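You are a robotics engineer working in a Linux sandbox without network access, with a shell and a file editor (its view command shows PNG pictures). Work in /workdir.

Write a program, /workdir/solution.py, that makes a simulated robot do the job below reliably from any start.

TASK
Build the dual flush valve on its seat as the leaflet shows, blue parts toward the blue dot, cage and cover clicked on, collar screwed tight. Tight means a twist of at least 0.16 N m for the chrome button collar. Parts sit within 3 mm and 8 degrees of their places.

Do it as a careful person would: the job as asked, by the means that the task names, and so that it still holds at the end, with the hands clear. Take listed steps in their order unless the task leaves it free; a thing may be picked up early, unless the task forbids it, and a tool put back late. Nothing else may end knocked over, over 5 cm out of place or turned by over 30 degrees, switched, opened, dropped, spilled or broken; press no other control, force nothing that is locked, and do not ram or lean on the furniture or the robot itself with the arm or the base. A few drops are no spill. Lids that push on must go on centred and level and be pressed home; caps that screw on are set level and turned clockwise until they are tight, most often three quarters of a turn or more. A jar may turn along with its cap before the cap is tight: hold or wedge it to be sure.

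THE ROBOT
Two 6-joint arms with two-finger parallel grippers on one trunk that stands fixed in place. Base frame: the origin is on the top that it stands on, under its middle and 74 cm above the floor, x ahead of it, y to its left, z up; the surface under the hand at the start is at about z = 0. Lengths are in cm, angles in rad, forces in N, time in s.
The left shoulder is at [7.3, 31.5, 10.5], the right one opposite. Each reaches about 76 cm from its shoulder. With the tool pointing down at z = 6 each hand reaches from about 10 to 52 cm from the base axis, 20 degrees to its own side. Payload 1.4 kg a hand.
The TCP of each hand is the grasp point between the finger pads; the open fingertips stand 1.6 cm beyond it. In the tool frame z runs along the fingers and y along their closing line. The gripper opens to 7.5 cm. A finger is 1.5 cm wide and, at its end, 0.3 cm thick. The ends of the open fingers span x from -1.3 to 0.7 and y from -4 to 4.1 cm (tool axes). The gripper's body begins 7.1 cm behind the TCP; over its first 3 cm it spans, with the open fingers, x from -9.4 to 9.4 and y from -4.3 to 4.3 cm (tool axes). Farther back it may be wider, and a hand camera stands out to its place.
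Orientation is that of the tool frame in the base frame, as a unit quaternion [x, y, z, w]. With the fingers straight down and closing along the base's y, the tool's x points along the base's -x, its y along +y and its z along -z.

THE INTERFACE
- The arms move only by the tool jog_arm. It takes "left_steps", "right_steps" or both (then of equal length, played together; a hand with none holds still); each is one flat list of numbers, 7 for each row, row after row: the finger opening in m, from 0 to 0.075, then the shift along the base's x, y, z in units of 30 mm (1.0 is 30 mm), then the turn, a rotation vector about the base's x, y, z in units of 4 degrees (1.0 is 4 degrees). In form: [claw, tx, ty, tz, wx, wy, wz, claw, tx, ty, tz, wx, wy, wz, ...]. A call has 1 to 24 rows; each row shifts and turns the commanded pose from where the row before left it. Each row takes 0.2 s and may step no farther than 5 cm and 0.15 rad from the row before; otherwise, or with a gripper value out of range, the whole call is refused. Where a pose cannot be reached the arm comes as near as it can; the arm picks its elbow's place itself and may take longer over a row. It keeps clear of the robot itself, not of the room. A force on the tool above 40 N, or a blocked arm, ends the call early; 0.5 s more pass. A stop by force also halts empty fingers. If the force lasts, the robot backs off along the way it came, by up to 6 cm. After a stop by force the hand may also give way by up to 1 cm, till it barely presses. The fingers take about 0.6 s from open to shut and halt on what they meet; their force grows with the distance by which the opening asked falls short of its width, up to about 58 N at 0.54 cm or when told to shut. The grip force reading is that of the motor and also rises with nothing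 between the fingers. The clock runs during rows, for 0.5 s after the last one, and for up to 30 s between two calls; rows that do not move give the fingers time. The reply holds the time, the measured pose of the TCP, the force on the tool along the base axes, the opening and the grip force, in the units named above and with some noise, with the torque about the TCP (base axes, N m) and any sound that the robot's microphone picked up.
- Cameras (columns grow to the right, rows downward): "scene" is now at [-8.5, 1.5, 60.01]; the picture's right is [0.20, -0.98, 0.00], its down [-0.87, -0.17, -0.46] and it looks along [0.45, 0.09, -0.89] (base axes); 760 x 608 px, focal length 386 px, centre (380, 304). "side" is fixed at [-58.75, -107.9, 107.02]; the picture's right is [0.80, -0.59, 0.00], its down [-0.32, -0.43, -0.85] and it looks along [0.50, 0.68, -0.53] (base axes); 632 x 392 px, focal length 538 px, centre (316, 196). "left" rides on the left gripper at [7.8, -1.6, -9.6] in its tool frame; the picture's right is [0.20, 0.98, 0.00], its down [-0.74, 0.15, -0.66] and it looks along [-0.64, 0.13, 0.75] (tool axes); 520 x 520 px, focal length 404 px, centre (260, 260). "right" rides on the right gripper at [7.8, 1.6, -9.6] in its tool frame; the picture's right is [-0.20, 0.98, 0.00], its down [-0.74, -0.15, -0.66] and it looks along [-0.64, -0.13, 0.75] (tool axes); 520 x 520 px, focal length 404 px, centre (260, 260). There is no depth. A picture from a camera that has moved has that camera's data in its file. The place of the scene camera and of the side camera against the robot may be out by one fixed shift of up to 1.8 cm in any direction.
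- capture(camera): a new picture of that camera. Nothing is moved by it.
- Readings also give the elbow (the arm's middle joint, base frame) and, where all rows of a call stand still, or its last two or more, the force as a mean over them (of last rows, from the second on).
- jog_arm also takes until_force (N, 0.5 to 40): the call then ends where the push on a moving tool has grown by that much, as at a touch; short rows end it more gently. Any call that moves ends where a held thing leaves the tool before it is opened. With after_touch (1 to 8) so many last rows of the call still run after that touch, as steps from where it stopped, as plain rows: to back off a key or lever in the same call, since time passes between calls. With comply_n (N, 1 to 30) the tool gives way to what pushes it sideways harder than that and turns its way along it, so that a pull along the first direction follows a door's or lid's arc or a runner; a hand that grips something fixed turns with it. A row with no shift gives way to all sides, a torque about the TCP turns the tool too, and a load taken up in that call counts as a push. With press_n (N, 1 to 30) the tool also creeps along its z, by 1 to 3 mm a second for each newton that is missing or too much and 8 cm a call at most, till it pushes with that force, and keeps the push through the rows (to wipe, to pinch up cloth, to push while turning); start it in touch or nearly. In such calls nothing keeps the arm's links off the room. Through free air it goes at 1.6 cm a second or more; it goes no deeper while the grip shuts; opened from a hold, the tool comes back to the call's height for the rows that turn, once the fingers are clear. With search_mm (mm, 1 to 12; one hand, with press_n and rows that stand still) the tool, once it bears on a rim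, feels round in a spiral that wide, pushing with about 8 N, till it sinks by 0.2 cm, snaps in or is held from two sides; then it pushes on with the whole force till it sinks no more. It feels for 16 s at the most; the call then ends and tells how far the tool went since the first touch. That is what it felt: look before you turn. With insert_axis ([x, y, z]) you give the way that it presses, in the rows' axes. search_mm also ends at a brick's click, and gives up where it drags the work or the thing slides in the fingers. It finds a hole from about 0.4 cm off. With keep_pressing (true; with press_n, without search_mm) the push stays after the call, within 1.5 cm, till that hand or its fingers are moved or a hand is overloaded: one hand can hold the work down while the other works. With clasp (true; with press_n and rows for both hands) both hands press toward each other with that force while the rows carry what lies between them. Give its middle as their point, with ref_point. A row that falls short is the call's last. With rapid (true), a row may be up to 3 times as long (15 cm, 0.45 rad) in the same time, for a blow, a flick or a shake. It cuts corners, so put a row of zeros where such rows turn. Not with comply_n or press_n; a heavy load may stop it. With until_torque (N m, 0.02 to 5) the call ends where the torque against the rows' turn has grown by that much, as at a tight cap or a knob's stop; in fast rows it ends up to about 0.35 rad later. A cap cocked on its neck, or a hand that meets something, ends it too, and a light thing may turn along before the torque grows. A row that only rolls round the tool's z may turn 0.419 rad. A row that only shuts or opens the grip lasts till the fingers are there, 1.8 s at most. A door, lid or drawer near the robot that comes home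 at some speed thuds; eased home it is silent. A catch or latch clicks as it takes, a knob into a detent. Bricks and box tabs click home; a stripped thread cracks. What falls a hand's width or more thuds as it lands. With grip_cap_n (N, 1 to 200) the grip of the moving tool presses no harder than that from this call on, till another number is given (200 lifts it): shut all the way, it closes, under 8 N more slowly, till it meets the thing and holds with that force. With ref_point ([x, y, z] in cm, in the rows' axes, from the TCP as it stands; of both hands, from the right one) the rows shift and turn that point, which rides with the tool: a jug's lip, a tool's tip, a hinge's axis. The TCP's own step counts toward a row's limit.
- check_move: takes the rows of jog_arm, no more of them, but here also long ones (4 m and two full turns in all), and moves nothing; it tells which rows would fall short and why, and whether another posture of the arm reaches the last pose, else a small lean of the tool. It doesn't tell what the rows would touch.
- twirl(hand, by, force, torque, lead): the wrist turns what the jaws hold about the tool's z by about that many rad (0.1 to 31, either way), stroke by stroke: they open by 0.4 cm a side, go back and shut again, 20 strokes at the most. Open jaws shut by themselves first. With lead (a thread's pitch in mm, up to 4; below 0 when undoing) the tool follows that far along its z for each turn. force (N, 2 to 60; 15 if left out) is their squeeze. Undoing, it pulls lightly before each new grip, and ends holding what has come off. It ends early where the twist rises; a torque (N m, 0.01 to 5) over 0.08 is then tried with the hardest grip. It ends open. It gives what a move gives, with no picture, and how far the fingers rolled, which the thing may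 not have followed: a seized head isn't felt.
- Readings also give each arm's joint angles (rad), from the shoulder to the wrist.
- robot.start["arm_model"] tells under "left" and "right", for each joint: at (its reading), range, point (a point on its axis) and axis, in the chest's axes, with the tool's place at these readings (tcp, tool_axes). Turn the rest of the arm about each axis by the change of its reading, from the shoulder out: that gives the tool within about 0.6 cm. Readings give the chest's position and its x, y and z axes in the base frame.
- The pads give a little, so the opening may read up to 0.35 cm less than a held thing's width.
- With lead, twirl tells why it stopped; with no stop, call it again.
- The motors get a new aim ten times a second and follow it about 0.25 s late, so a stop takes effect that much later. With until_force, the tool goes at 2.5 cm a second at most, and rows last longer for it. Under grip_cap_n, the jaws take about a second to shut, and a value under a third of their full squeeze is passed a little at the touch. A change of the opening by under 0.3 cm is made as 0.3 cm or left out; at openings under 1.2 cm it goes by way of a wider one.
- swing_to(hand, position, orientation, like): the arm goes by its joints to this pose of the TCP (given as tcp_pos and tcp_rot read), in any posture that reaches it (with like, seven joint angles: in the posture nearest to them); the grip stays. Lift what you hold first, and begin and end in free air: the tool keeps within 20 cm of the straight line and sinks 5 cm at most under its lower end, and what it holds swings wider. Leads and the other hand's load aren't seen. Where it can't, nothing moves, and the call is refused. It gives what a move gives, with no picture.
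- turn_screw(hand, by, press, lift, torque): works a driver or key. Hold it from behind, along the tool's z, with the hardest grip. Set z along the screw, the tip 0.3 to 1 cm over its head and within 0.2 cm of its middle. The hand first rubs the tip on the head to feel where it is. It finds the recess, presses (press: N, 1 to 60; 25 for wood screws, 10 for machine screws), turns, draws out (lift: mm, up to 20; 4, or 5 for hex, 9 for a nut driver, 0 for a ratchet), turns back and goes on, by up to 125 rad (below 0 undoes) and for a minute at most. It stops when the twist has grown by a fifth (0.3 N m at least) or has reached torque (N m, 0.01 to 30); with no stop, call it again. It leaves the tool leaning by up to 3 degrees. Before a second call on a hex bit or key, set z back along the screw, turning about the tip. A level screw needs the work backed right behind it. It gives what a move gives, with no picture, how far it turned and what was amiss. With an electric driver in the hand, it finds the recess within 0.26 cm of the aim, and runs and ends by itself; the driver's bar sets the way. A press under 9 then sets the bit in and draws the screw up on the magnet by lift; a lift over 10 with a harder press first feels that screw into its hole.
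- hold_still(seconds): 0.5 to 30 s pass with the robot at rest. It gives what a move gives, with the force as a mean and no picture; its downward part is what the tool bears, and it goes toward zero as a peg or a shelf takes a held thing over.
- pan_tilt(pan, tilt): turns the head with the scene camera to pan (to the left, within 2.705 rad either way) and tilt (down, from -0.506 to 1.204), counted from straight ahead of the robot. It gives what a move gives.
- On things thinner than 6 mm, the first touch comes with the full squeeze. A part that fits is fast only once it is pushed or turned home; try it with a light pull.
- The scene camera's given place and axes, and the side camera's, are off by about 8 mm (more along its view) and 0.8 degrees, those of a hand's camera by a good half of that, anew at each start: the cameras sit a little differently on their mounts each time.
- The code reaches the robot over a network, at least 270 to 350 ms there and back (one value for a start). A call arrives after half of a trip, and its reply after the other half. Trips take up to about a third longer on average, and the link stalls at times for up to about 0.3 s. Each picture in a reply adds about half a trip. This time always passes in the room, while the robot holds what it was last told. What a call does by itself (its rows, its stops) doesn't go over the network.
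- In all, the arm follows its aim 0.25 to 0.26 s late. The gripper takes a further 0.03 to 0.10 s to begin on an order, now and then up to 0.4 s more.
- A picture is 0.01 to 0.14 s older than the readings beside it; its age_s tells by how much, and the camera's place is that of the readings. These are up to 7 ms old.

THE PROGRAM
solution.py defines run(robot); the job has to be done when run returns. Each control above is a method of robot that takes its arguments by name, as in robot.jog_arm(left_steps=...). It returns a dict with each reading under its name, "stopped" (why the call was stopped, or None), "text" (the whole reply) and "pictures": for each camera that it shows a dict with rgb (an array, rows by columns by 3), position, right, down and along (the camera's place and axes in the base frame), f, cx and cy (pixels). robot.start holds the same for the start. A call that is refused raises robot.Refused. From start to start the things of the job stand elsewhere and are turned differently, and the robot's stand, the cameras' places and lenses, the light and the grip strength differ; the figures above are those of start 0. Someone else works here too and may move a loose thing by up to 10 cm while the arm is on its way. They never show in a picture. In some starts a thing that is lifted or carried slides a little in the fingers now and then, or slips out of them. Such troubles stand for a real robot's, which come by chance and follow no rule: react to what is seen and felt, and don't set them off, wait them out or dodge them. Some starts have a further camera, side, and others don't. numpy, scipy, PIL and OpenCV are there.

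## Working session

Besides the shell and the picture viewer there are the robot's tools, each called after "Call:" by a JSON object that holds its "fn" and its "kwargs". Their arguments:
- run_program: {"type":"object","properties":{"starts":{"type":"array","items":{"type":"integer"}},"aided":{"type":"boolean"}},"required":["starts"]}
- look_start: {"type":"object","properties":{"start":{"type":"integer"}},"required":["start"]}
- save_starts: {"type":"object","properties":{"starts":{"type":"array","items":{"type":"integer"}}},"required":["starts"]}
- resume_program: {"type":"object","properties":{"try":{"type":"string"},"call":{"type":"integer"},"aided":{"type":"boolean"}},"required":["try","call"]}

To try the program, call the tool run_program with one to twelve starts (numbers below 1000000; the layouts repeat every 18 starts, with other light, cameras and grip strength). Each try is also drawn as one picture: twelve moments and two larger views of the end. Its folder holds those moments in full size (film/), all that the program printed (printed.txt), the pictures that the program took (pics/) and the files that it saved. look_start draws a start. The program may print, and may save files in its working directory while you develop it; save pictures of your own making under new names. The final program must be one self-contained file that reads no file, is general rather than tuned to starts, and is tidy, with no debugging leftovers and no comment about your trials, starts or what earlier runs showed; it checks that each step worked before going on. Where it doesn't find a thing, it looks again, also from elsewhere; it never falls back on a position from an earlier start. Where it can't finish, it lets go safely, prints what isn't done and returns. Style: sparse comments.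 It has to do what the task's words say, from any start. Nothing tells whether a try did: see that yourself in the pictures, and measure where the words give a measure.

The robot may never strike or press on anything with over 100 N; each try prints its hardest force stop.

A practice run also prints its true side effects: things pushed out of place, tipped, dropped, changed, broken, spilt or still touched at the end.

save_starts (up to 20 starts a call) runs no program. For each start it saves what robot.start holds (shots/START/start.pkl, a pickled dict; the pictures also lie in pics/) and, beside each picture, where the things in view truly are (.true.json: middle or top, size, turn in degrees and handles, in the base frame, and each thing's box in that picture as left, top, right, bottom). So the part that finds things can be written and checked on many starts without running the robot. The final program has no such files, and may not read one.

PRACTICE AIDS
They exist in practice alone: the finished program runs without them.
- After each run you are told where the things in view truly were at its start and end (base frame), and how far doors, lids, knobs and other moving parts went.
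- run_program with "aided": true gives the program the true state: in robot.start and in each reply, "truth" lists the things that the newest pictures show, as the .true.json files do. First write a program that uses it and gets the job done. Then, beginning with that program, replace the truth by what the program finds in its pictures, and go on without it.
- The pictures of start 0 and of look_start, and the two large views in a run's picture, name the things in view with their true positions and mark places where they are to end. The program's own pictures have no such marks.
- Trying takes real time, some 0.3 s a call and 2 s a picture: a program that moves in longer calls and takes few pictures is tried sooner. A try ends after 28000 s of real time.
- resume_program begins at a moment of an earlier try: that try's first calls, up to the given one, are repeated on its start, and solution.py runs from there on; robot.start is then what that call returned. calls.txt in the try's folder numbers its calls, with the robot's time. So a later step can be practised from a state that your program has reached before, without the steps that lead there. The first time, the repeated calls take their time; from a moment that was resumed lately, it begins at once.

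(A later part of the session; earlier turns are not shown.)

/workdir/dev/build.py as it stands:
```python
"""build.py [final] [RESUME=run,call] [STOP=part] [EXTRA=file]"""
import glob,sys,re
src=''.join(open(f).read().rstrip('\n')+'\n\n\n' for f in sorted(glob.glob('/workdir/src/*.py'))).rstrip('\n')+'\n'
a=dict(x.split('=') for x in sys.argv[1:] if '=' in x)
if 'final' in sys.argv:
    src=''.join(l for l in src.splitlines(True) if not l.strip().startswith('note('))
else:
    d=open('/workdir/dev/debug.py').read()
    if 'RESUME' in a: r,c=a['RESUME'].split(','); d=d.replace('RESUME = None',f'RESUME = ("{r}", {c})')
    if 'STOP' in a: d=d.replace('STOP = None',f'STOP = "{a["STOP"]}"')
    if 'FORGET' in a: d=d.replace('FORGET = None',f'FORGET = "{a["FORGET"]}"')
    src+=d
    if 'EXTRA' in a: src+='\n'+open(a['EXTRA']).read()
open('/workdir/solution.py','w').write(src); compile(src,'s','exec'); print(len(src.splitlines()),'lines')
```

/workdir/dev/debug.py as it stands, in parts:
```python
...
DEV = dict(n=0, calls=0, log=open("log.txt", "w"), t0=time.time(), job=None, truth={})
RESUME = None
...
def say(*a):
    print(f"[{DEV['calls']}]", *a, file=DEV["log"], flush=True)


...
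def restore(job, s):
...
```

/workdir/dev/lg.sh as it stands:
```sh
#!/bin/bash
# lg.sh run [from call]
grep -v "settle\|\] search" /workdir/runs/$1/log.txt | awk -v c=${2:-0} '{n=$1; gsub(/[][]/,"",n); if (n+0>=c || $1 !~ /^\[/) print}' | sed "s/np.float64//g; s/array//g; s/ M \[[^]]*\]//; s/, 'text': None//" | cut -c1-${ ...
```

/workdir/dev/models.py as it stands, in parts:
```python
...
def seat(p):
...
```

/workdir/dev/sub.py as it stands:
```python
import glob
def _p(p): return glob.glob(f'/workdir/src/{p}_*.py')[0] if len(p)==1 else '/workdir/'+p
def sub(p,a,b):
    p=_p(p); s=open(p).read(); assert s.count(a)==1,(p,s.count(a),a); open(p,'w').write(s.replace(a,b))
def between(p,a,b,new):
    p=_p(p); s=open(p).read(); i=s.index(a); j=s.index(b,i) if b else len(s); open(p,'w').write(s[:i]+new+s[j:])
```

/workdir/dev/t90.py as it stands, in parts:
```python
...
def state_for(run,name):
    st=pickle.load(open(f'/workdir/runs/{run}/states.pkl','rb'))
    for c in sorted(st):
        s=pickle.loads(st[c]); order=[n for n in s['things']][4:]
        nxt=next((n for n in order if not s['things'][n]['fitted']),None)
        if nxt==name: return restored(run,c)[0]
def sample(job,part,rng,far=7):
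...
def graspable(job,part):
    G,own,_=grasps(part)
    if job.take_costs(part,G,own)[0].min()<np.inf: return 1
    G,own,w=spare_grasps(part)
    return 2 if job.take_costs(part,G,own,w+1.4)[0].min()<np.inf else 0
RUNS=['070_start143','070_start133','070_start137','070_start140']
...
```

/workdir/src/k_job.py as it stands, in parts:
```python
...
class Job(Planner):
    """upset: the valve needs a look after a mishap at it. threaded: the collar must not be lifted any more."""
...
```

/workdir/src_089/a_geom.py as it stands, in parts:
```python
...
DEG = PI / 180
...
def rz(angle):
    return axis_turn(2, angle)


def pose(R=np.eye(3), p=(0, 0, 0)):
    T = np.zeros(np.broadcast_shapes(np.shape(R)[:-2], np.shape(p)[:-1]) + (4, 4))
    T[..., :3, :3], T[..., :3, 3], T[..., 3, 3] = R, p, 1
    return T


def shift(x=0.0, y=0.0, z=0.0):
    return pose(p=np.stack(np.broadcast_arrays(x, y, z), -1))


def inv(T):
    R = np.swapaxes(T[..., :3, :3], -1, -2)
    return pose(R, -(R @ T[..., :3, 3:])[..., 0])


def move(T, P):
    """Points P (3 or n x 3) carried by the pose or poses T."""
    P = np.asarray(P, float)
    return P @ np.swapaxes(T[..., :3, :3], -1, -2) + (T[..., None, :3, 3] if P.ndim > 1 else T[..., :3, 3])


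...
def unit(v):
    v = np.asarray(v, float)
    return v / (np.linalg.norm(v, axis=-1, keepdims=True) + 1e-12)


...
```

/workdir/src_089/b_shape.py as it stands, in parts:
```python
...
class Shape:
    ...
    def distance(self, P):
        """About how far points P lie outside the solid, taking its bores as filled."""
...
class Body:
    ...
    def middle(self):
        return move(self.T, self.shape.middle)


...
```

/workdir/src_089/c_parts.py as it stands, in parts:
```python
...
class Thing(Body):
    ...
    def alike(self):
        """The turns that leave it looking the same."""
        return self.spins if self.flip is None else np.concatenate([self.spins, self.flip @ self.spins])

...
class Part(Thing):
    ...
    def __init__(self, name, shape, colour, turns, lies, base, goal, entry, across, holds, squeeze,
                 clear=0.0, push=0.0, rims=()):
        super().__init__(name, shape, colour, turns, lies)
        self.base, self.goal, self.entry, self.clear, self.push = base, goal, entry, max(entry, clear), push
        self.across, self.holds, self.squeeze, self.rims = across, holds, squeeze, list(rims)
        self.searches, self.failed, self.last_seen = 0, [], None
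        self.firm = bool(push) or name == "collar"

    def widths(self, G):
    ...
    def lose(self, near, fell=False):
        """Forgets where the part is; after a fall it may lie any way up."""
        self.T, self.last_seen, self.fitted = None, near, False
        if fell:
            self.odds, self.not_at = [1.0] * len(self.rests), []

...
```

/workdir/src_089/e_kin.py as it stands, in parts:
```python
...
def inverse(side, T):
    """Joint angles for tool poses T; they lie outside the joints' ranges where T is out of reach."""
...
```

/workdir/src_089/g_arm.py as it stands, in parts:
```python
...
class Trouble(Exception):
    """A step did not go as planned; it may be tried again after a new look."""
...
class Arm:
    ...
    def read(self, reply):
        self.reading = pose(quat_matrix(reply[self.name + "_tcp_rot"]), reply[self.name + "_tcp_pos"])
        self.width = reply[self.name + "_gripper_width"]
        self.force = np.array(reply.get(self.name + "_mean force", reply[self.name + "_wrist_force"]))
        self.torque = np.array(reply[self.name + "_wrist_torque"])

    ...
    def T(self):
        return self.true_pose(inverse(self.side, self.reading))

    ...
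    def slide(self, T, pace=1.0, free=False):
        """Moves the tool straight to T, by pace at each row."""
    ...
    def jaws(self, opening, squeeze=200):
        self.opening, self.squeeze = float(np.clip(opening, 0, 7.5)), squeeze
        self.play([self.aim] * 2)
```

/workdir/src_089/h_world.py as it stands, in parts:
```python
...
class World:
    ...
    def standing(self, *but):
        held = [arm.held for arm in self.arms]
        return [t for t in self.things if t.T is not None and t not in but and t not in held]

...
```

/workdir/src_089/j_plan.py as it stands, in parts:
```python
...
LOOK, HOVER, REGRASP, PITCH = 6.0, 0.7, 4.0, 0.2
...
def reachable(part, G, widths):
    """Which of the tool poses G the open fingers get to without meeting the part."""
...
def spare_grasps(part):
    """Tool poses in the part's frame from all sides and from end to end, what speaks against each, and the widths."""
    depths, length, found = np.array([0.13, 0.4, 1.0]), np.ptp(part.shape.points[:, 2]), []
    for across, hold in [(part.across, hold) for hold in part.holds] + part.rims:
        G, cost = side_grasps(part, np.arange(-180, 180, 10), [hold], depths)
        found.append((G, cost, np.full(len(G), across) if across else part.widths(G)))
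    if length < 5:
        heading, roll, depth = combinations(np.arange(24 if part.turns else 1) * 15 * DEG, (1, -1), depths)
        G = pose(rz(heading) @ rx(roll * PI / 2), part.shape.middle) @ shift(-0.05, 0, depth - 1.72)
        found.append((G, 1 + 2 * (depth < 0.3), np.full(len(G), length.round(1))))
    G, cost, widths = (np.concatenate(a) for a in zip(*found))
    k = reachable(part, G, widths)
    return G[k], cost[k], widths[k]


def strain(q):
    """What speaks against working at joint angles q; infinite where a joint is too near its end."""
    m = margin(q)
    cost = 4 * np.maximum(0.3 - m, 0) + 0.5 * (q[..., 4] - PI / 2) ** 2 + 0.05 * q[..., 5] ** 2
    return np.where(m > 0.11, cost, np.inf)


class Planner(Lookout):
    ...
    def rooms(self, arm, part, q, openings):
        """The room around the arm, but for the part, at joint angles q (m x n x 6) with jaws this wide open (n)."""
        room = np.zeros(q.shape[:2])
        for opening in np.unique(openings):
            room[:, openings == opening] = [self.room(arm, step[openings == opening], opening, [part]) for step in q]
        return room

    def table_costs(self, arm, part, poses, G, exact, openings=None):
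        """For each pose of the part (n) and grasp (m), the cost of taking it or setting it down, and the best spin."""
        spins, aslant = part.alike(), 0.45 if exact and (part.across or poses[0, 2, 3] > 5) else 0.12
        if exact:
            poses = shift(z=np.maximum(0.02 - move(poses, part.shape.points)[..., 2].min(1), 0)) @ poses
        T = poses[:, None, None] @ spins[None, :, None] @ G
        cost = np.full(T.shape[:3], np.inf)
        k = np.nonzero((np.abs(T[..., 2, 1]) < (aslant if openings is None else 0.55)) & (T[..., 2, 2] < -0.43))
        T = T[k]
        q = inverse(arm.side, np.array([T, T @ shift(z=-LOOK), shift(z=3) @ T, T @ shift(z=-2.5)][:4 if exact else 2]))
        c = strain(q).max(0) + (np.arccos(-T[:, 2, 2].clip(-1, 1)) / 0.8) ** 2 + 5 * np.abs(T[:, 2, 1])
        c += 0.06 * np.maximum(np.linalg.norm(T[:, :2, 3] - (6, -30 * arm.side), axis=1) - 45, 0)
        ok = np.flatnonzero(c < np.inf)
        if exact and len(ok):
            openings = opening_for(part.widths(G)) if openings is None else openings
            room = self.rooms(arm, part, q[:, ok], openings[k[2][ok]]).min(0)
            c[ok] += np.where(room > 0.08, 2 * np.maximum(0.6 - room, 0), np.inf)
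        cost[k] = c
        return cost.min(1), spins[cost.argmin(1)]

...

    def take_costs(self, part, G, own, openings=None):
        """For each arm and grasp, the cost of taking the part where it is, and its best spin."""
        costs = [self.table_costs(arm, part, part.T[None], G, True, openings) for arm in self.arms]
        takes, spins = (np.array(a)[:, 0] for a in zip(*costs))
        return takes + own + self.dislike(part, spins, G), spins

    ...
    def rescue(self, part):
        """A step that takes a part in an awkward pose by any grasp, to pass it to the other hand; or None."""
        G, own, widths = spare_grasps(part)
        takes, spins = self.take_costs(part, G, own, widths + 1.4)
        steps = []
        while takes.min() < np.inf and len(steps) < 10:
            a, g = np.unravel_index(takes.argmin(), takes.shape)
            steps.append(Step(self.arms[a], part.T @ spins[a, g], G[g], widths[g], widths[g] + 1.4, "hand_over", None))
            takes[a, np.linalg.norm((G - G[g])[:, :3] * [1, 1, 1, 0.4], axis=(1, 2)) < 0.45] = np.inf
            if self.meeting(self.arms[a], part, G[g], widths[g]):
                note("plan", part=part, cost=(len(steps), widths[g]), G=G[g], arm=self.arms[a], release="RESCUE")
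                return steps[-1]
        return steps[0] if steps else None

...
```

```bash
cd /workdir && cat > dev/t91.py <<'EOF'
exec(open('/workdir/dev/t90.py').read().split("if __name__")[0])
rng=np.random.default_rng(1); bad=[]
name='green push rod'
for run in RUNS:
    job=state_for(run,name); part=[p for p in job.parts if p.name==name][0]
    for _ in range(70):
        part.T,i,d=sample(job,part,rng,5); part.doubt=0.1
        if not graspable(job,part):
            loc=move(inv(job.seat.T),part.middle()); ax=job.seat.T[:3,:3].T@part.T[:3,2]
            near=min((t.shape.distance(move(inv(t.T),move(part.T,part.shape.points))).min(),t.name) for t in job.standing(part))
            bad.append((run,part.T.copy(),d)); print(run,loc[:2].round(1),'axis',round(np.degrees(np.arctan2(ax[1],ax[0]))%180),'d %.1f'%d,'%.1f %s'%near,flush=True)
pickle.dump(bad,open('/tmp/badrods.pkl','wb')); print(len(bad),'of',70*len(RUNS))
EOF
python3 dev/t91.py
```

```text
070_start143 [4.  7.3] axis 42 d 0.7 0.7 seat
070_start143 [5.9 7.6] axis 70 d 0.5 0.5 seat
070_start143 [10.9 -5.8] axis 79 d 2.3 1.1 nest
070_start143 [-8.2  7.1] axis 77 d 0.2 0.2 seat
070_start143 [-8.3 -6.4] axis 27 d 0.1 0.1 seat
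070_start143 [9.4 6.8] axis 36 d 0.3 0.3 seat
070_start143 [-0.4 -7.6] axis 49 d 0.8 0.8 seat
070_start143 [0.2 7.5] axis 107 d 0.4 0.4 seat
070_start143 [ 7.6 -8.2] axis 142 d 1.7 0.7 collar
070_start143 [  4.  -10.1] axis 42 d 3.5 0.3 collar
070_start143 [ 3.9 -6.6] axis 145 d 0.1 0.1 seat
070_start143 [ 1.3 -7.6] axis 101 d 0.5 0.5 seat
070_start143 [ 9.9 -6. ] axis 47 d 2.0 1.3 nest
070_start143 [-10.9  -5. ] axis 13 d 0.8 0.8 seat
070_start133 [-11.7  -2. ] axis 13 d 1.6 1.6 seat
070_start133 [ 0.1 -7.2] axis 34 d 0.8 0.8 seat
070_start133 [ 0.6 -9.8] axis 9 d 4.0 4.0 seat
070_start133 [-8.7  6. ] axis 174 d 0.3 0.3 seat
070_start133 [-0.1 -8.4] axis 116 d 1.4 1.4 seat
070_start133 [ 6.1 -7.4] axis 126 d 0.6 0.6 seat
070_start133 [ -4.9 -11. ] axis 54 d 4.2 3.5 leaflet
070_start133 [2.6 8.3] axis 78 d 1.2 1.2 seat
070_start133 [ -8.  -10.3] axis 157 d 4.1 4.1 seat
070_start133 [ 9.9 -7. ] axis 126 d 0.5 0.5 seat
070_start133 [-9.7  3.5] axis 115 d 0.5 0.5 seat
070_start133 [-8.3 -5.4] axis 164 d 0.4 0.4 seat
070_start133 [11.7 -2.9] axis 76 d 2.8 0.2 nest
070_start133 [  8.3 -11.1] axis 50 d 4.4 4.4 seat
070_start133 [ 6.7 -8.3] axis 118 d 1.3 1.3 seat
070_start133 [ 9.7 -4.4] axis 122 d 0.3 0.3 seat
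070_start133 [-1.2 -6.2] axis 168 d 0.4 0.4 seat
070_start133 [  5.7 -11.6] axis 121 d 4.6 3.9 leaflet
070_start133 [ -2. -12.] axis 88 d 4.8 2.7 leaflet
070_start133 [-5.5 -9.9] axis 170 d 4.1 4.1 seat
070_start133 [ 5.9 -7.6] axis 34 d 1.1 1.1 seat
070_start133 [  5.1 -10.2] axis 45 d 3.5 3.5 seat
070_start133 [10.5  3.1] axis 4 d 0.4 0.4 seat
070_start133 [0.5 7.3] axis 103 d 0.2 0.2 seat
070_start133 [-6.8 -6.9] axis 50 d 0.1 0.1 seat
070_start137 [14.7  8.6] axis 162 d 4.6 1.1 blue button
070_start137 [-8.5  5.4] axis 71 d 0.6 0.6 seat
070_start137 [-7.2 -7.1] axis 88 d 0.0 0.0 seat
070_start137 [10.6  3.6] axis 28 d 0.6 0.6 seat
070_start137 [13.1 -5.8] axis 172 d 3.0 0.6 nest
070_start137 [-11.2  -1.5] axis 151 d 1.2 0.1 collar
070_start137 [ 3.4 -7.7] axis 105 d 0.6 0.6 seat
070_start137 [13.3  3.1] axis 69 d 4.2 1.4 nest
070_start137 [14.   7.6] axis 72 d 4.9 1.4 blue button
070_start137 [-9.7 -0.7] axis 123 d 0.3 0.3 seat
070_start137 [13. -0.] axis 29 d 3.0 0.8 nest
070_start137 [-13.3   1.5] axis 112 d 4.2 0.7 collar
070_start137 [8.9 5.9] axis 106 d 0.9 0.9 seat
070_start137 [-8.1 -6.3] axis 4 d 0.7 0.7 seat
070_start137 [-3.2  8.5] axis 145 d 2.1 2.1 seat
070_start137 [10.5  1.5] axis 37 d 0.6 0.6 seat
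070_start137 [11.3 -5.8] axis 165 d 1.2 0.7 nest
070_start137 [-6.2  6.4] axis 153 d 0.1 0.1 seat
070_start137 [-3.8  8.5] axis 65 d 1.5 1.5 seat
070_start140 [-5.3 -8.3] axis 62 d 1.3 1.3 seat
070_start140 [-10.6  -0.9] axis 21 d 0.5 0.5 seat
070_start140 [ 4.3 -7.8] axis 122 d 0.8 0.8 seat
070_start140 [10.4 -3. ] axis 120 d 1.1 1.1 seat
070_start140 [-12.   -7.6] axis 142 d 3.3 3.3 seat
070_start140 [10.2  0.7] axis 152 d 0.2 0.2 seat
070_start140 [-0.5  8.6] axis 37 d 2.1 2.1 blue button
070_start140 [9.5 5.1] axis 65 d 0.3 0.3 seat
070_start140 [-7.9  5. ] axis 47 d 0.8 0.8 seat
070_start140 [ -0.8 -11.1] axis 29 d 4.7 4.7 seat
070_start140 [5.6 7.6] axis 78 d 0.5 0.5 seat
070_start140 [-4.8 -5.7] axis 5 d 0.1 0.1 seat
070_start140 [14.5  1.2] axis 165 d 4.4 0.5 nest
070_start140 [-9.3  3.2] axis 92 d 0.8 0.8 seat
070_start140 [-9.1  4.3] axis 81 d 0.8 0.8 seat
070_start140 [-12.8 -10. ] axis 45 d 3.4 3.4 seat
74 of 280
```

```bash
cd /workdir && cat > dev/t92.py <<'EOF'
exec(open('/workdir/dev/t90.py').read().split("if __name__")[0])
bad=pickle.load(open('/tmp/badrods.pkl','rb')); name='green push rod'
jobs={run:state_for(run,name) for run in RUNS}
def variant(part,xs,half):
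    G,own,w=spare_grasps(part)
    if xs: G=np.concatenate([G]+[G@shift(x) for x in xs]); own=np.tile(own,1+len(xs)); w=np.tile(w,1+len(xs))
    if half: G=np.concatenate([G,pose(rz(7.5*DEG))@G]); own=np.tile(own,2); w=np.tile(w,2)
    return G,own,w
V=[((),0,0.9),((0.45,-0.45),0,1.4),((),1,1.4),((0.45,-0.45),0,0.9),((0.45,-0.45),1,1.4),((0.45,-0.45),1,0.9)]
k=int(sys.argv[1])
for xs,half,op in V[k::2]:
    t0=time.time(); left=[]
    for i,(run,T,d) in enumerate(bad):
        job=jobs[run]; part=[p for p in job.parts if p.name==name][0]; part.T=T; part.doubt=0.1
        G,own,w=variant(part,xs,half)
        if job.take_costs(part,G,own,w+op)[0].min()==np.inf: left.append(i)
    print(xs,half,op,len(G),'left',len(left),left if len(left)<25 else '',f"{(time.time()-t0)/len(bad):.1f}s each",flush=True)
EOF
python3 dev/t92.py 0 & python3 dev/t92.py 1; wait
```

```text
() 0 0.9 222 left 65  0.6s each
() 1 1.4 444 left 67  1.0s each
(0.45, -0.45) 0 1.4 666 left 33  1.8s each
(0.45, -0.45) 0 0.9 666 left 26  1.8s each
(0.45, -0.45) 1 1.4 1332 left 33  3.4s each
(0.45, -0.45) 1 0.9 1332 left 26  3.4s each
```

```bash
cd /workdir && cat > dev/t93.py <<'EOF'
exec(open('/workdir/dev/t92.py').read().split("V=[")[0])
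for i,(run,T,d) in enumerate(bad):
    job=jobs[run]; part=[p for p in job.parts if p.name==name][0]; part.T=T; part.doubt=0.1
    G,own,w=variant(part,(0.45,-0.45),0)
    if job.take_costs(part,G,own,w+0.9)[0].min()<np.inf: continue
    loc=move(inv(job.seat.T),part.middle()); ax=job.seat.T[:3,:3].T@part.T[:3,2]
    near=min((t.shape.distance(move(inv(t.T),move(part.T,part.shape.points))).min()-t.doubt,t.name) for t in job.standing(part))
    out=[]
    for arm in job.arms:
        TT=(shift(z=0.02)@part.T@part.alike()[:,None]@G).reshape(-1,4,4); ww=np.tile(w,len(part.alike()))
        k=(np.abs(TT[:,2,1])<0.55)&(TT[:,2,2]<-0.43); TT,ww=TT[k],ww[k]
        q=inverse(arm.side,np.array([TT,TT@shift(z=-LOOK),shift(z=3)@TT]))
        k=strain(q).max(0)<np.inf
        if k.any():
            r=job.rooms(arm,part,q[:,k],ww[k]+0.9).min(0); out.append(f"{arm.name} n{k.sum()} room {r.max():.2f}")
    print(i,run[-3:],part.middle()[:2].round(0),loc[:2].round(1),'axis',round(np.degrees(np.arctan2(ax[1],ax[0]))%180),'d %.1f'%d,'%.1f %s'%near,out,flush=True)
EOF
python3 dev/t93.py
```

```text
1 143 [28. 27.] [5.9 7.6] axis 70 d 0.5 0.5 seat ['left n1406 room -0.15', 'right n461 room -0.20']
4 143 [41. 13.] [-8.3 -6.4] axis 27 d 0.1 0.1 seat ['left n1311 room -0.18', 'right n1188 room -0.09']
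8 143 [43. 29.] [ 7.6 -8.2] axis 142 d 1.7 0.2 collar ['left n1980 room -0.20', 'right n191 room -1.85']
9 143 [45. 25.] [  4.  -10.1] axis 42 d 3.5 -0.2 collar ['left n1281 room -0.46', 'right n18 room -3.20']
10 143 [42. 25.] [ 3.9 -6.6] axis 145 d 0.1 0.1 seat ['left n2185 room -0.15', 'right n369 room -0.56']
11 143 [43. 22.] [ 1.3 -7.6] axis 101 d 0.5 0.5 seat ['left n1369 room -0.41', 'right n290 room -1.01']
13 143 [40. 10.] [-10.9  -5. ] axis 13 d 0.8 0.8 seat ['left n1326 room -0.11', 'right n813 room 0.08']
15 133 [41.  2.] [ 0.1 -7.2] axis 34 d 0.8 0.8 seat ['left n1232 room -0.09', 'right n1437 room -0.02']
19 133 [41.  8.] [ 6.1 -7.4] axis 126 d 0.6 0.6 seat ['left n1940 room -0.09', 'right n876 room -1.04']
23 133 [41. 12.] [ 9.9 -7. ] axis 126 d 0.5 0.5 seat ['left n2057 room -0.06', 'right n787 room -0.22']
26 133 [37. 13.] [11.7 -2.9] axis 76 d 2.8 -0.3 nest ['left n1403 room -0.26', 'right n1372 room -0.28']
29 133 [38. 11.] [ 9.7 -4.4] axis 122 d 0.3 0.3 seat ['left n2144 room -0.06', 'right n946 room -0.22']
38 133 [41. -5.] [-6.8 -6.9] axis 50 d 0.1 0.1 seat ['left n962 room -0.36', 'right n1875 room -0.31']
40 137 [ 30. -37.] [-8.5  5.4] axis 71 d 0.6 0.6 seat ['left n32 room -4.06', 'right n1364 room -0.06']
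41 137 [ 42. -35.] [-7.2 -7.1] axis 88 d 0.0 0.0 seat ['right n1418 room -0.06']
44 137 [ 37. -39.] [-11.2  -1.5] axis 151 d 1.2 -0.4 collar ['right n2094 room -0.81']
45 137 [ 43. -25.] [ 3.4 -7.7] axis 105 d 0.6 0.6 seat ['left n96 room -2.38', 'right n1416 room -0.17']
52 137 [ 41. -36.] [-8.1 -6.3] axis 4 d 0.7 0.7 seat ['left n6 room -4.80', 'right n1990 room -0.08']
59 140 [34.  0.] [-10.6  -0.9] axis 21 d 0.5 0.5 seat ['left n1335 room -0.06', 'right n1976 room 0.00']
63 140 [33. 21.] [10.2  0.7] axis 152 d 0.2 0.2 nest ['left n2270 room -0.06', 'right n668 room -0.47']
65 140 [29. 21.] [9.5 5.1] axis 65 d 0.3 0.3 seat ['left n1366 room 0.03', 'right n964 room -0.19']
66 140 [29.  3.] [-7.9  5. ] axis 47 d 0.8 0.8 seat ['left n1408 room -0.06', 'right n1959 room 0.01']
68 140 [26. 17.] [5.6 7.6] axis 78 d 0.5 0.5 seat ['left n1455 room 0.00', 'right n1349 room -0.09']
69 140 [39.  6.] [-4.8 -5.7] axis 5 d 0.1 0.1 seat ['left n1399 room -0.41', 'right n1007 room -0.38']
70 140 [33. 26.] [14.5  1.2] axis 165 d 4.4 -0.0 nest ['left n2278 room -0.06', 'right n512 room -0.29']
71 140 [30.  2.] [-9.3  3.2] axis 92 d 0.8 0.8 seat ['left n1596 room -0.14', 'right n1659 room -0.06']
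```

```bash
cd /workdir/dev && cat > e32.py <<'EOF'
from sub import *
sub('j','''    G, cost, widths = (np.concatenate(a) for a in zip(*found))
    k = reachable(part, G, widths)
''','''    found += [(G @ shift(x), cost + 1, widths) for G, cost, widths in found for x in (0.45, -0.45) if part.small]
    G, cost, widths = (np.concatenate(a) for a in zip(*found))
    k = reachable(part, G, widths)
''')
sub('j','def table_costs(self, arm, part, poses, G, exact, openings=None):','def table_costs(self, arm, part, poses, G, exact, openings=None, least=0.08):')
sub('j','''            c[ok] += np.where(room > 0.08, 2 * np.maximum(0.6 - room, 0), np.inf)
''','''            c[ok] += np.where(room > least, 2 * np.maximum(0.6 - room, 0) + 30 * np.maximum(0.08 - room, 0), np.inf)
''')
sub('j','''    def take_costs(self, part, G, own, openings=None):
''','''    def take_costs(self, part, G, own, *leeway):
''')
sub('j','G, True, openings) for arm in self.arms]','G, True, *leeway) for arm in self.arms]')
sub('j','''        takes, spins = self.take_costs(part, G, own, widths + 1.4)
        steps = []
''','''        for openings, least in ((widths + 1.4, 0.08), (widths + 0.9, -0.25)):
            takes, spins = self.take_costs(part, G, own, openings, least)
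            if takes.min() < np.inf:
                break
        steps = []
''')
sub('j','widths[g], widths[g] + 1.4, "hand_over", None))','widths[g], openings[g], "hand_over", None))')
sub('c','''        self.firm = bool(push) or name == "collar"
''','''        self.firm, self.small = bool(push) or name == "collar", shape.radius < 2.5
''')
EOF
python3 e32.py && cd .. && python3 dev/build.py && python3 - <<'EOF'
exec(open('/workdir/dev/t90.py').read().split("if __name__")[0])
job=state_for(RUNS[0],'cover')
for p in job.parts:
    t0=time.time(); print(p.name,round(p.shape.radius,2),len(spare_grasps(p)[0]),len(p.alike()),f"{time.time()-t0:.1f}s")
EOF
```

```text
2919 linesTraceback (most recent call last):
  File "<stdin>", line 1, in <module>
  File "<string>", line 1, in <module>
  File "<string>", line 2, in <module>
  File "<string>", line 5, in <module>
ModuleNotFoundError: No module named 'mont'
```

```bash
cd /workdir && cat > dev/t94.py <<'EOF'
exec(open('/workdir/dev/t90.py').read().split("if __name__")[0])
job=state_for(RUNS[0],'cover')
for p in job.parts:
    t0=time.time(); print(p.name,round(p.shape.radius,2),len(spare_grasps(p)[0]),len(p.alike()),f"{time.time()-t0:.1f}s")
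EOF
python3 dev/t94.py
```

```text
washer 2.63 114 48 0.0s
lift tube 4.23 216 24 0.0s
cage 8.16 4282 1 1.9s
blue float 2.84 222 48 0.0s
green float 2.06 666 48 0.0s
cover 6.11 2210 2 0.5s
blue push rod 2.11 666 48 0.0s
green push rod 2.11 666 48 0.0s
collar 3.52 222 24 0.0s
blue button 2.67 2736 1 0.2s
green button 2.67 2736 1 0.2s
```

```bash
cd /workdir/dev && cat > e33.py <<'EOF'
from sub import *
sub('c','''        self.firm, self.small = bool(push) or name == "collar", shape.radius < 2.5
''','''        self.firm = bool(push) or name == "collar"
''')
sub('j','''    found += [(G @ shift(x), cost + 1, widths) for G, cost, widths in found for x in (0.45, -0.45) if part.small]
''','''    if not part.firm:
        found += [(G @ shift(x), cost + 1, widths) for G, cost, widths in found for x in (0.45, -0.45)]
''')
EOF
python3 e33.py && cd .. && python3 dev/build.py && python3 - <<'EOF'
s=open('/workdir/dev/t90.py').read()
s=s.replace("    return 2 if job.take_costs(part,G,own,w+1.4)[0].min()<np.inf else 0","    return 2 if job.take_costs(part,G,own,w+1.4)[0].min()<np.inf else 3 if job.take_costs(part,G,own,w+0.9,-0.25)[0].min()<np.inf else 0")
s=s.replace("flush=True)","'kinds',np.bincount(R[:,2].astype(int)),__import__('resource').getrusage(0).ru_maxrss//1000,'MB',flush=True)")
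open('/workdir/dev/t90.py','w').write(s)
EOF
(python3 dev/t90.py "green push rod" & python3 dev/t90.py "green button" "cover" "green float"; wait)
```

```text
2920 lines
green button 79s [('<0.5', 2, 6), ('<1', 0, 5), ('<2', 0, 18), ('<3', 0, 32), ('<5', 0, 41), ('<7', 0, 58)] by rest [(0, 30), (0, 43), (0, 45), (2, 42)] kinds [ 2 66 89  3] 222 MB
cover 27s [('<0.5', 1, 24), ('<1', 0, 8), ('<2', 0, 34), ('<3', 0, 23), ('<5', 1, 42), ('<7', 1, 29)] by rest [(0, 31), (0, 67), (3, 62), (0, 0)] kinds [  3  54 100   3] 222 MB
green float 71s [('<0.5', 0, 6), ('<1', 0, 7), ('<2', 0, 24), ('<3', 0, 24), ('<5', 0, 39), ('<7', 0, 60)] by rest [(0, 71), (0, 89), (0, 0), (0, 0)] kinds [  0 152   8] 222 MB
green push rod 261s [('<0.5', 1, 11), ('<1', 0, 5), ('<2', 0, 14), ('<3', 0, 23), ('<5', 0, 47), ('<7', 0, 60)] by rest [(0, 0), (1, 160), (0, 0), (0, 0)] kinds [  1   0 145  14] 233 MB
```

```bash
cd /workdir && python3 dev/build.py STOP=collar && awk '$2>780 && $2<1000' runs/089_start161/calls.txt | tr '\n' ';' | sed 's/ s jog_arm/j/g; s/ s capture/c/g; s/ s pan_tilt/p/g'
```

```text
2920 lines
314 782.1j;315 784.1j;316 785.3j;317 791.0j;318 792.2j;319 793.8j;320 795.1j;321 800.7j;322 805.2j;323 810.8j;324 813.2j;325 813.6c;326 814.0c;327 818.0c;328 818.5c;329 825.1j;330 827.8j;331 833.5j;332 837.9j;333 839.3p;334 839.6c;335 841.8p;336 842.1c;337 848.7j;338 851.1j;339 851.4c;340 854.3j;341 855.5j;342 861.4j;343 865.2j;344 867.0p;345 867.4c;346 869.5p;347 869.8c;348 872.4p;349 872.7c;350 879.4j;351 881.8j;352 882.1c;353 884.8j;354 886.0j;355 892.0j;356 895.8j;357 897.5p;358 897.9c;359 901.5p;360 902.0c;361 904.8p;362 905.1c;363 911.5j;364 914.0j;365 914.3c;366 920.4j;367 922.5j;368 922.8c;369 927.5j;370 927.8c;371 933.0j;372 937.0j;373 939.0p;374 939.4c;375 942.1p;376 942.4c;377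 948.8j;378 949.8j;379 955.4j;380 956.4j;381 958.8p;382 959.1c;383 962.2p;384 962.5c;385 966.5j;386 966.8c;387 972.0j;388 972.4c;389 975.6j;390 975.9c;391 979.3j;392 979.6c;393 985.1j;394 985.4c;395 989.5j;396 989.8c;397 994.3j;398 994.6c;399 997.4j;400 997.7c;
```

Call:
{"fn": "run_program", "kwargs": {"starts": [161]}}

```text
start 161: the program ran to its end; ended at 802 s after 337 calls; force stops 0; side effects: none; picture: runs/090_start161/film.png
truly, at the start (base frame, cm): red valve washer middle [15.7, 25.0, 0.5], turned 163.0 degrees; grey lift tube middle [26.2, 36.4, 3.9], turned -103.0 degrees; blue float middle [24.6, 8.0, 2.1], turned -61.0 degrees; green float middle [19.1, -5.6, 1.3], turned -131.0 degrees; blue push rod middle [27.3, 0.4, 2.5], turned -90.0 degrees; blue dotted button middle [7.8, 51.4, 1.1], turned -10.0 degrees; green push rod middle [27.3, -3.8, 2.5], turned -90.0 degrees; green dotted button middle [15.6, 9.4, 1.1], turned -166.0 degrees; valve cage middle [45.4, -9.4, 3.1], turned 175.0 degrees; grey valve cover middle [40.8, 46.8, 1.2], turned -167.0 degrees; chrome button collar middle [45.4, 28.1, 1.7], turned 75.0 degrees; valve leaflet middle [62.9, 29.3, 13.3], turned -82.0 degrees
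truly, at the end (base frame, cm): red valve washer middle [33.3, 21.8, 2.9], turned 121.0 degrees; grey lift tube middle [33.4, 21.8, 6.7], turned -133.0 degrees; blue float middle [33.3, 26.8, 7.5], turned 42.0 degrees; green float middle [33.3, 16.8, 6.7], turned -145.0 degrees; blue push rod middle [33.3, 22.8, 14.0], turned -59.0 degrees; blue dotted button middle [7.8, 51.4, 1.1], turned -10.0 degrees; green push rod middle [33.3, 20.8, 14.0], turned -29.0 degrees; green dotted button middle [15.6, 9.4, 1.1], turned -166.0 degrees; valve cage middle [33.3, 21.8, 7.6], turned -90.0 degrees; grey valve cover middle [33.3, 21.8, 12.4], turned 90.0 degrees; chrome button collar middle [45.4, 28.1, 1.7], turned 75.0 degrees; valve leaflet middle [62.9, 29.3, 13.3], turned -82.0 degrees
```

```bash
cd /workdir && grep "=====" runs/090_start161/log.txt | tail -3 && cat > dev/x_rod.py <<'EOF'


def dev_survey(self):
    if DEV["calls"]:
        return True
    DEV["calls"] = 343
    restore(self, pickle.loads(pickle.load(open(f"/workdir/runs/{RESUME[0]}/states.pkl", "rb"))[RESUME[1]]))
    for arm in self.arms:
        arm.read(NOW[0])
        arm.aim, arm.target, arm.opening = arm.reading, arm.q, min(arm.width, 7.5)
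    self.rods[1].lose(np.array([33.0, 15, 10]), fell=True)
    return True


NOW = []
inner_run = run
Job.survey = dev_survey


def run(robot):
    NOW.append(robot.start)
    inner_run(robot)
EOF
c=$(grep "===== green push rod" runs/090_start161/log.txt | sed 's/\[\([0-9]*\)\].*/\1/'); python3 dev/build.py RESUME=090_start161,$c STOP=collar EXTRA=dev/x_rod.py
```

```text
[265] ===== blue push rod 442s
[301] ===== green push rod 493s
[337] ===== collar 545s
2943 lines
```

Call:
{"fn": "resume_program", "kwargs": {"try": "runs/089_start161", "call": 343}}

```text
start 161: the program ran to its end; ended at 1014 s after 62 calls; force stops 0; side effects: none; picture: runs/091_start161/film.png
truly, at the start (base frame, cm): red valve washer middle [15.7, 25.0, 0.5], turned 163.0 degrees; grey lift tube middle [26.2, 36.4, 3.9], turned -103.0 degrees; blue float middle [24.6, 8.0, 2.1], turned -61.0 degrees; green float middle [19.1, -5.6, 1.3], turned -131.0 degrees; blue push rod middle [27.3, 0.4, 2.5], turned -90.0 degrees; blue dotted button middle [7.8, 51.4, 1.1], turned -10.0 degrees; green push rod middle [27.3, -3.8, 2.5], turned -90.0 degrees; green dotted button middle [15.6, 9.4, 1.1], turned -166.0 degrees; valve cage middle [45.4, -9.4, 3.1], turned 175.0 degrees; grey valve cover middle [40.8, 46.8, 1.2], turned -167.0 degrees; chrome button collar middle [45.4, 28.1, 1.7], turned 75.0 degrees; valve leaflet middle [62.9, 29.3, 13.3], turned -82.0 degrees
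truly, at the end (base frame, cm): red valve washer middle [33.3, 21.8, 2.9], turned 132.0 degrees; grey lift tube middle [33.3, 21.8, 6.7], turned -134.0 degrees; blue float middle [33.3, 26.8, 7.5], turned 43.0 degrees; green float middle [33.3, 16.8, 6.7], turned -133.0 degrees; blue push rod middle [33.3, 22.8, 14.0], turned -59.0 degrees; blue dotted button middle [7.8, 51.4, 1.1], turned -10.0 degrees; green push rod middle [33.3, 20.8, 14.0], turned 102.0 degrees; green dotted button middle [15.6, 9.4, 1.1], turned -166.0 degrees; valve cage middle [33.3, 21.8, 7.6], turned -90.0 degrees; grey valve cover middle [33.3, 21.8, 12.4], turned 90.0 degrees; chrome button collar middle [45.4, 28.1, 1.7], turned 75.0 degrees; valve leaflet middle [62.9, 29.3, 13.3], turned -82.0 degrees
```

```bash
cd /workdir && dev/lg.sh 091_start161 0 190 | grep -v "settle" | head -50
```

```text
[343] ===== green push rod 424s
[352] inspect green push rod score 0.73 edges 0.78 36 moved [2.9 -2.6 -5.8mm 0.2 -0.0 3.7deg] z -0.30
[352] plan green push rod right cost 1.0+0.6 tilt -60 tcp z 4.09 at [34.37 12.3  -0.3 ] RESCUE []
[357] inspect green push rod score 0.72 edges 0.86 34 moved [-5.8 1.2 5.6mm -0.6 0.1 -0.3deg] z 0.26
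[360]   reach {'crept': ([ 0., -0.,  0.])} [-0.1 2.7 2.3mm 0.3 -0.2 -0.2deg] F [-1.2 -1.7  0.6] w 1.53
[364]   reach {'crept': ([-0.07, -0.11, -0.26])} [1.0 0.1 1.6mm 0.2 -0.2 0.0deg] F [0.1 0.1 4.2] w 1.53
[365]   sink {'rows': 3, 'gone': 0.0} [0.0 0.0 0.0mm 0.0 0.0 0.0deg] F [0.68 0.53 4.21] w 1.53
[366]   gripped {}  F [ 0.64 -0.05  3.49] w 0.5
[372] inspect green push rod score 0.77 edges 0.86 42 moved [-1.8 -0.7 0.4mm -2.8 0.0 -0.4deg] z 27.96
[375]   reach {'crept': ([-0.,  0., -0.])} [-0.1 -1.5 -1.3mm 0.2 0.5 0.1deg] F [1.1 1.1 0.6] w 2.81
[379]   reach {'crept': ([0.04, 0.05, 0.1 ])} [-0.4 -0.2 0.2mm 0.2 0.7 -0.5deg] F [0.7 0.1 1.2] w 2.81
[380]   gripped {}  F [0.44 0.09 1.02] w 0.5
[389] held green push rod own 0.80/43 0.79/21 base 0.61/386 0.60/124 grip [0.0 0.0 -0.0mm -0.1 -0.0 0.0deg] local [-0.2 3.8 0.1mm -0.3 -0.1 0.5deg]
[389]   hover green push rod [-2.6 -1.8 11.0mm 3.9 12.5 0.1deg]
[394] held green push rod own 0.79/42 0.72/21 base 0.57/368 0.59/124 grip [0.1 -0.0 -0.2mm 0.1 0.6 -0.1deg] local [0.1 1.6 0.2mm -0.2 -0.2 0.2deg]
[394]   hover green push rod [-1.0 2.0 0.8mm -0.1 1.5 0.0deg]
[398] held green push rod own 0.79/43 0.76/22 base 0.57/372 0.58/122 grip [-0.0 0.0 0.0mm -0.0 0.1 0.0deg] local [0.3 2.0 0.4mm -0.3 -0.1 0.2deg]
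[398]   hover green push rod [0.0 -0.8 -0.0mm 0.2 -0.6 0.0deg]
[399]   sink {'rows': 9, 'gone': 2.24} [0.2 0.1 -22.4mm 0.1 -0.2 0.0deg] F [ 2.02 -0.4   2.46] w 0.5
[400]   sink {'rows': 2, 'gone': 2.27} [-0.1 0.3 -22.7mm -0.0 -0.8 0.1deg] F [1.59 0.23 4.49] w 0.5
[400]   sunk {'height': -0.02, 'release': 0.0, 'askew': 0.0}  F [1.59 0.23 4.49] w 0.5
[405] placed green push rod own 0.78/40 0.79/17 base 0.58/360 0.56/121
[405]   result green push rod [0.5 -0.1 -0.3mm 0.3 -0.6 0.0deg]
[405] ===== collar 521s
[405] end 521s
```

```bash
cd /workdir && cp -r src src_091 && ls dev/x_*.py && cat > dev/x_rod2.py <<'EOF'


real_insert, RNG, LEFT = Job.insert, np.random.default_rng(), [4]


def insert(self, arm, goal, watchers):
    part = arm.held
    if part.name == "green push rod" and LEFT[0]:
        LEFT[0] -= 1
        off = np.r_[unit(RNG.normal(size=2)) * RNG.uniform(1.5, 6), 0.5]
        with suppress(Trouble):
            arm.slide(pose(p=off) @ arm.aimed)
        arm.jaws(1.5)
        arm.held, arm.opening = None, 0.0
        part.lose((arm.T @ arm.grip)[:3, 3], fell=True)
        say("INJECT drop", off)
        raise Trouble("INJECT slip")
    return real_insert(self, arm, goal, watchers)


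real_plan = Job.plan


def plan(self, part):
    t = DEV["truth"].get("green push rod")
    say("truth", t and (t["centre"], t["yaw"], t["tilt"]), "believed", part.middle())
    return real_plan(self, part)


real_persist = Job.persist
Job.persist = lambda self, step, what, tries=8: real_persist(self, step, what, 16)
Job.insert, Job.plan = insert, plan
EOF
python3 dev/build.py RESUME=090_start161,301 STOP=collar EXTRA=dev/x_rod2.py
```

```text
dev/x_a.py
dev/x_b.py
dev/x_c.py
dev/x_drop.py
dev/x_flip.py
dev/x_head.py
dev/x_mix.py
dev/x_pop.py
dev/x_pop2.py
dev/x_pop3.py
dev/x_pop4.py
dev/x_pull.py
dev/x_reclick.py
dev/x_rod.py
2953 lines
```

Call:
{"fn": "resume_program", "kwargs": {"try": "runs/090_start161", "call": 301, "aided": true}}

```text
start 161: the program ran to its end; ended at 2376 s after 674 calls; force stops 0; side effects: none; picture: runs/092_start161/film.png
truly, at the start (base frame, cm): red valve washer middle [15.7, 25.0, 0.5], turned 163.0 degrees; grey lift tube middle [26.2, 36.4, 3.9], turned -103.0 degrees; blue float middle [24.6, 8.0, 2.1], turned -61.0 degrees; green float middle [19.1, -5.6, 1.3], turned -131.0 degrees; blue push rod middle [27.3, 0.4, 2.5], turned -90.0 degrees; blue dotted button middle [7.8, 51.4, 1.1], turned -10.0 degrees; green push rod middle [27.3, -3.8, 2.5], turned -90.0 degrees; green dotted button middle [15.6, 9.4, 1.1], turned -166.0 degrees; valve cage middle [45.4, -9.4, 3.1], turned 175.0 degrees; grey valve cover middle [40.8, 46.8, 1.2], turned -167.0 degrees; chrome button collar middle [45.4, 28.1, 1.7], turned 75.0 degrees; valve leaflet middle [62.9, 29.3, 13.3], turned -82.0 degrees
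truly, at the end (base frame, cm): red valve washer middle [33.3, 21.8, 2.9], turned 121.0 degrees; grey lift tube middle [33.4, 21.8, 6.7], turned -133.0 degrees; blue float middle [33.3, 26.8, 7.5], turned 42.0 degrees; green float middle [33.3, 16.8, 6.7], turned -145.0 degrees; blue push rod middle [33.3, 22.8, 14.0], turned -59.0 degrees; blue dotted button middle [7.8, 51.4, 1.1], turned -10.0 degrees; green push rod middle [34.3, 22.2, 13.1], turned -45.0 degrees; green dotted button middle [15.6, 9.4, 1.1], turned -166.0 degrees; valve cage middle [33.3, 21.8, 7.6], turned -90.0 degrees; grey valve cover middle [33.3, 21.8, 12.4], turned 90.0 degrees; chrome button collar middle [45.4, 28.1, 1.7], turned 75.0 degrees; white water spreader middle [32.8, -72.9, 0.5], turned -90.0 degrees; grey nozzle strip middle [24.8, -85.9, 0.8], turned -90.0 degrees
Trying again: INJECT slip
Trying again: INJECT slip
Trying again: no grasp brings the green push rod to its place
Trying again: the green push rod was not found
Trying again: INJECT slip
Trying again: no grasp brings the green push rod to its place
Trying again: the green push rod was not found
Trying again: no grasp brings the green push rod to its place
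Trying again: the green push rod is not where it was seen
Trying again: the green push rod is not where it was seen
Trying again: the green push rod is not where it was seen
Trying again: the green push rod is not where it was seen
Trying again: the green push rod is not where it was seen
Trying again: the green push rod is not where it was seen
Trying again: the green push rod was not found
Trying again: no grasp brings the green push rod to its place
Stopped: gave up on the green push rod, because no grasp brings the green push rod to its place. Not fitted: green push rod, collar, blue button, green button.
```

```bash
cd /workdir && dev/lg.sh 092_start161 0 220 | grep -v "settle\|VIEW\|reach\|hover\|search" | head -70
```

```text
[301] ===== green push rod 346s
[301] truth None believed [28.77 -4.41  2.5 ]
[301] plan green push rod left cost 0.2+0.3 tilt 20 tcp z 4.19 at [28.77 -4.44  0.6 ]  []
[305] inspect green push rod score 0.68 edges 0.74 33 moved [0.2 -0.6 0.1mm 1.7 0.2 0.0deg] z 0.38
[310]   gripped {}  F [-0.2   0.14  0.81] w 0.52
[316]    REPLY None ['heard: thud']
[316] INJECT drop [-5.3   2.32  0.5 ]
[316] TROUBLE INJECT slip
[330] stray green push rod [('0.72', [28.7, 24.1, 0.4], 90), ('0.72', [28.7, 24.1, 0.4], 90), ('0.72', [28.7, 24.1, 0.4], 90)]
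[330]   result green push rod [-63.0 38.8 -137.5mm -86.1 -25.9 -1.3deg]
[332] placed blue push rod own 0.37/26 0.67/23 base 0.42/181 0.51/164
[332]   result blue push rod [-0.2 0.1 -0.8mm 0.6 1.0 0.0deg]
[332] truth ([27.0, 24.5, 0.3], 17.0, 90) believed [28.69 24.13  0.35]
[336] inspect green push rod score 0.77 edges 0.84 35 moved [2.3 1.6 -4.4mm -0.1 -0.0 -1.0deg] z -0.10
[336] truth ([27.0, 24.5, 0.3], 17.0, 90) believed [28.95 24.3  -0.1 ]
[336] plan green push rod left cost 1.0+0.6 tilt 60 tcp z 4.17 at [29.47 22.47 -0.1 ] RESCUE []
[338] inspect green push rod score 0.78 edges 0.80 59 moved [-2.9 -1.1 1.8mm -0.0 -0.0 1.0deg] z 0.08
[342]   sink {'rows': 3, 'gone': 0.0} [-0.1 -0.1 0.0mm -0.1 -0.1 -0.0deg] F [-2.32  4.92  5.13] w 1.44
[343]   gripped {}  F [-0.26  1.93  1.51] w 0.5
[350] inspect green push rod score 0.63 edges 0.76 48 moved [-6.3 1.1 4.3mm -2.6 -0.0 2.5deg] z 29.81
[354]   gripped {}  F [-0.84 -0.49 -0.02] w 0.5
[364]    REPLY None ['heard: thud']
[364] INJECT drop [-4.97 -0.34  0.5 ]
[364] TROUBLE INJECT slip
[378] stray green push rod [('0.73', [31.5, 23.9, 1.5], 90), ('0.72', [31.5, 23.9, 1.5], 90), ('0.72', [31.5, 23.9, 1.5], 90)]
[378]   result green push rod [-35.0 36.1 -125.9mm 83.9 -30.3 1.0deg]
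[380] placed blue push rod own 0.54/27 0.64/21 base 0.54/217 0.44/118
[380]   result blue push rod [0.2 0.2 -0.3mm 0.2 1.0 0.0deg]
[380] truth ([29.7, 24.2, 1.5], -18.0, 90) believed [31.49 23.86  1.52]
[385] inspect green push rod score 0.74 edges 0.80 20 moved [0.8 1.0 -3.1mm -0.2 0.1 -0.5deg] z 1.20
[385] truth ([29.7, 24.2, 1.5], -18.0, 90) believed [31.55 23.96  1.21]
[385] TROUBLE no grasp brings the green push rod to its place
[402] TROUBLE the green push rod was not found
[414] stray green push rod [('0.68', [31.7, 23.8, 1.4], 84), ('0.62', [31.5, 23.9, 1.5], 88), ('0.62', [31.5, 23.9, 1.5], 92)]
[414]   result green push rod [-33.3 35.6 -127.4mm -82.3 20.6 -1.0deg]
[416] placed blue push rod own 0.27/27 0.56/19 base 0.40/178 0.55/160
[416]   result blue push rod [-0.2 0.1 -1.0mm 0.3 0.8 0.0deg]
[416] truth ([29.7, 24.2, 1.5], -18.0, 90) believed [31.66 23.81  1.37]
[420] inspect green push rod score 0.77 edges 0.84 16 moved [-0.5 1.5 -1.5mm -0.2 0.1 -0.4deg] z 1.03
[420] truth ([29.7, 24.2, 1.5], -18.0, 90) believed [31.62 23.95  1.21]
[420] plan green push rod left cost 1.0+0.6 tilt 90 tcp z 4.00 at [31.15 22.12  1.03] RESCUE []
[422] inspect green push rod score 0.70 edges 0.73 58 moved [-3.5 0.3 2.0mm -1.0 0.6 -3.8deg] z 1.23
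[427]   sink {'rows': 3, 'gone': 0.0} [0.0 -0.2 0.0mm 0.0 0.0 0.0deg] F [-2.73  0.45  4.77] w 1.46
[428]   gripped {}  F [-1.35 -0.42  2.48] w 0.5
[435] inspect green push rod score 0.81 edges 0.90 45 moved [0.2 2.3 3.8mm -0.0 1.8 3.8deg] z 28.18
[439]   gripped {}  F [-0.43 -0.04  0.87] w 0.5
[448] INJECT drop [ 3.23 -0.92  0.5 ]
[448] TROUBLE INJECT slip
[462] stray green push rod [('0.43', [36.2, 21.7, 13.1], 59), ('0.43', [36.1, 21.6, 13.2], 117), ('0.43', [36.0, 21.6, 13.2], 66)]
[462]   result green push rod [12.2 14.6 -10.3mm -58.8 -9.3 -0.9deg]
[464] placed blue push rod own 0.62/25 0.65/23 base 0.54/201 0.44/151
[464]   result blue push rod [0.1 0.3 -0.4mm 0.1 0.5 0.0deg]
[464] truth ([34.3, 22.2, 13.1], -45.0, 65) believed [36.21 21.71 13.08]
[464] TROUBLE no grasp brings the green push rod to its place
[483] TROUBLE the green push rod was not found
[495] stray green push rod [('0.49', [36.2, 21.9, 12.9], 127), ('0.48', [36.1, 21.8, 13.0], 58), ('0.47', [36.1, 21.8, 13.1], 121)]
[495]   result green push rod [12.1 16.3 -11.7mm -52.9 -7.7 -0.8deg]
[497] placed blue push rod own 0.38/29 0.50/29 base 0.40/176 0.44/170
[497]   result blue push rod [-0.4 0.6 0.3mm 1.8 1.6 0.0deg]
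[497] truth ([34.3, 22.2, 13.1], -45.0, 65) believed [36.2  21.87 12.93]
[497] TROUBLE no grasp brings the green push rod to its place
[535] truth ([34.3, 22.2, 13.1], -45.0, 65) believed [50.7  25.13  0.29]
[537] inspect green push rod score 0.03 edges 0.07 13 moved [0.3 3.3 0.5mm 0.0 0.2 -0.7deg] z 0.34
[537] TROUBLE the green push rod is not where it was seen
[585] truth ([34.3, 22.2, 13.1], -45.0, 65) believed [48.51 24.7   1.91]
[587] inspect green push rod score 0.03 edges 0.05 16 moved [0.5 4.0 0.1mm 1.5 0.4 -0.0deg] z 0.02
[587] TROUBLE the green push rod is not where it was seen
[650] truth ([34.3, 22.2, 13.1], -45.0, 65) believed [43.36 22.41  1.94]
[650] plan green push rod left cost 2.6+0.5 tilt 25 tcp z 4.17 at [43.37 22.41  0.04]  []
[653] inspect green push rod score 0.00 edges 0.00 48 moved [0.1 -3.0 1.7mm 0.9 -0.0 0.0deg] z 0.21
```

```bash
cd /workdir && python3 dev/build.py final && python3 dev/lint.py | head -3 | cut -c1-200; cp solution.py /tmp/final_091.py; md5sum solution.py
```

```text
2683 lines
long lines Counter()
['# log(R/G), log(G/B) and log brightness of each material in a picture balanced on the table', 'GUIDED = 1.2  # this far into its fit, a part finds its way by itself', "# The joints' friction, as hal
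['print(f"While freeing the {arm.name} hand: {mishap}")', 'print(f"Trying again: {why}")', 'print("The valve is built" + (", but a catch may be open." if job.robot.clicks < job.catches() else "."))', 
f2af67574e398c7cd8a91ca1fc0b7d7b  solution.py
```

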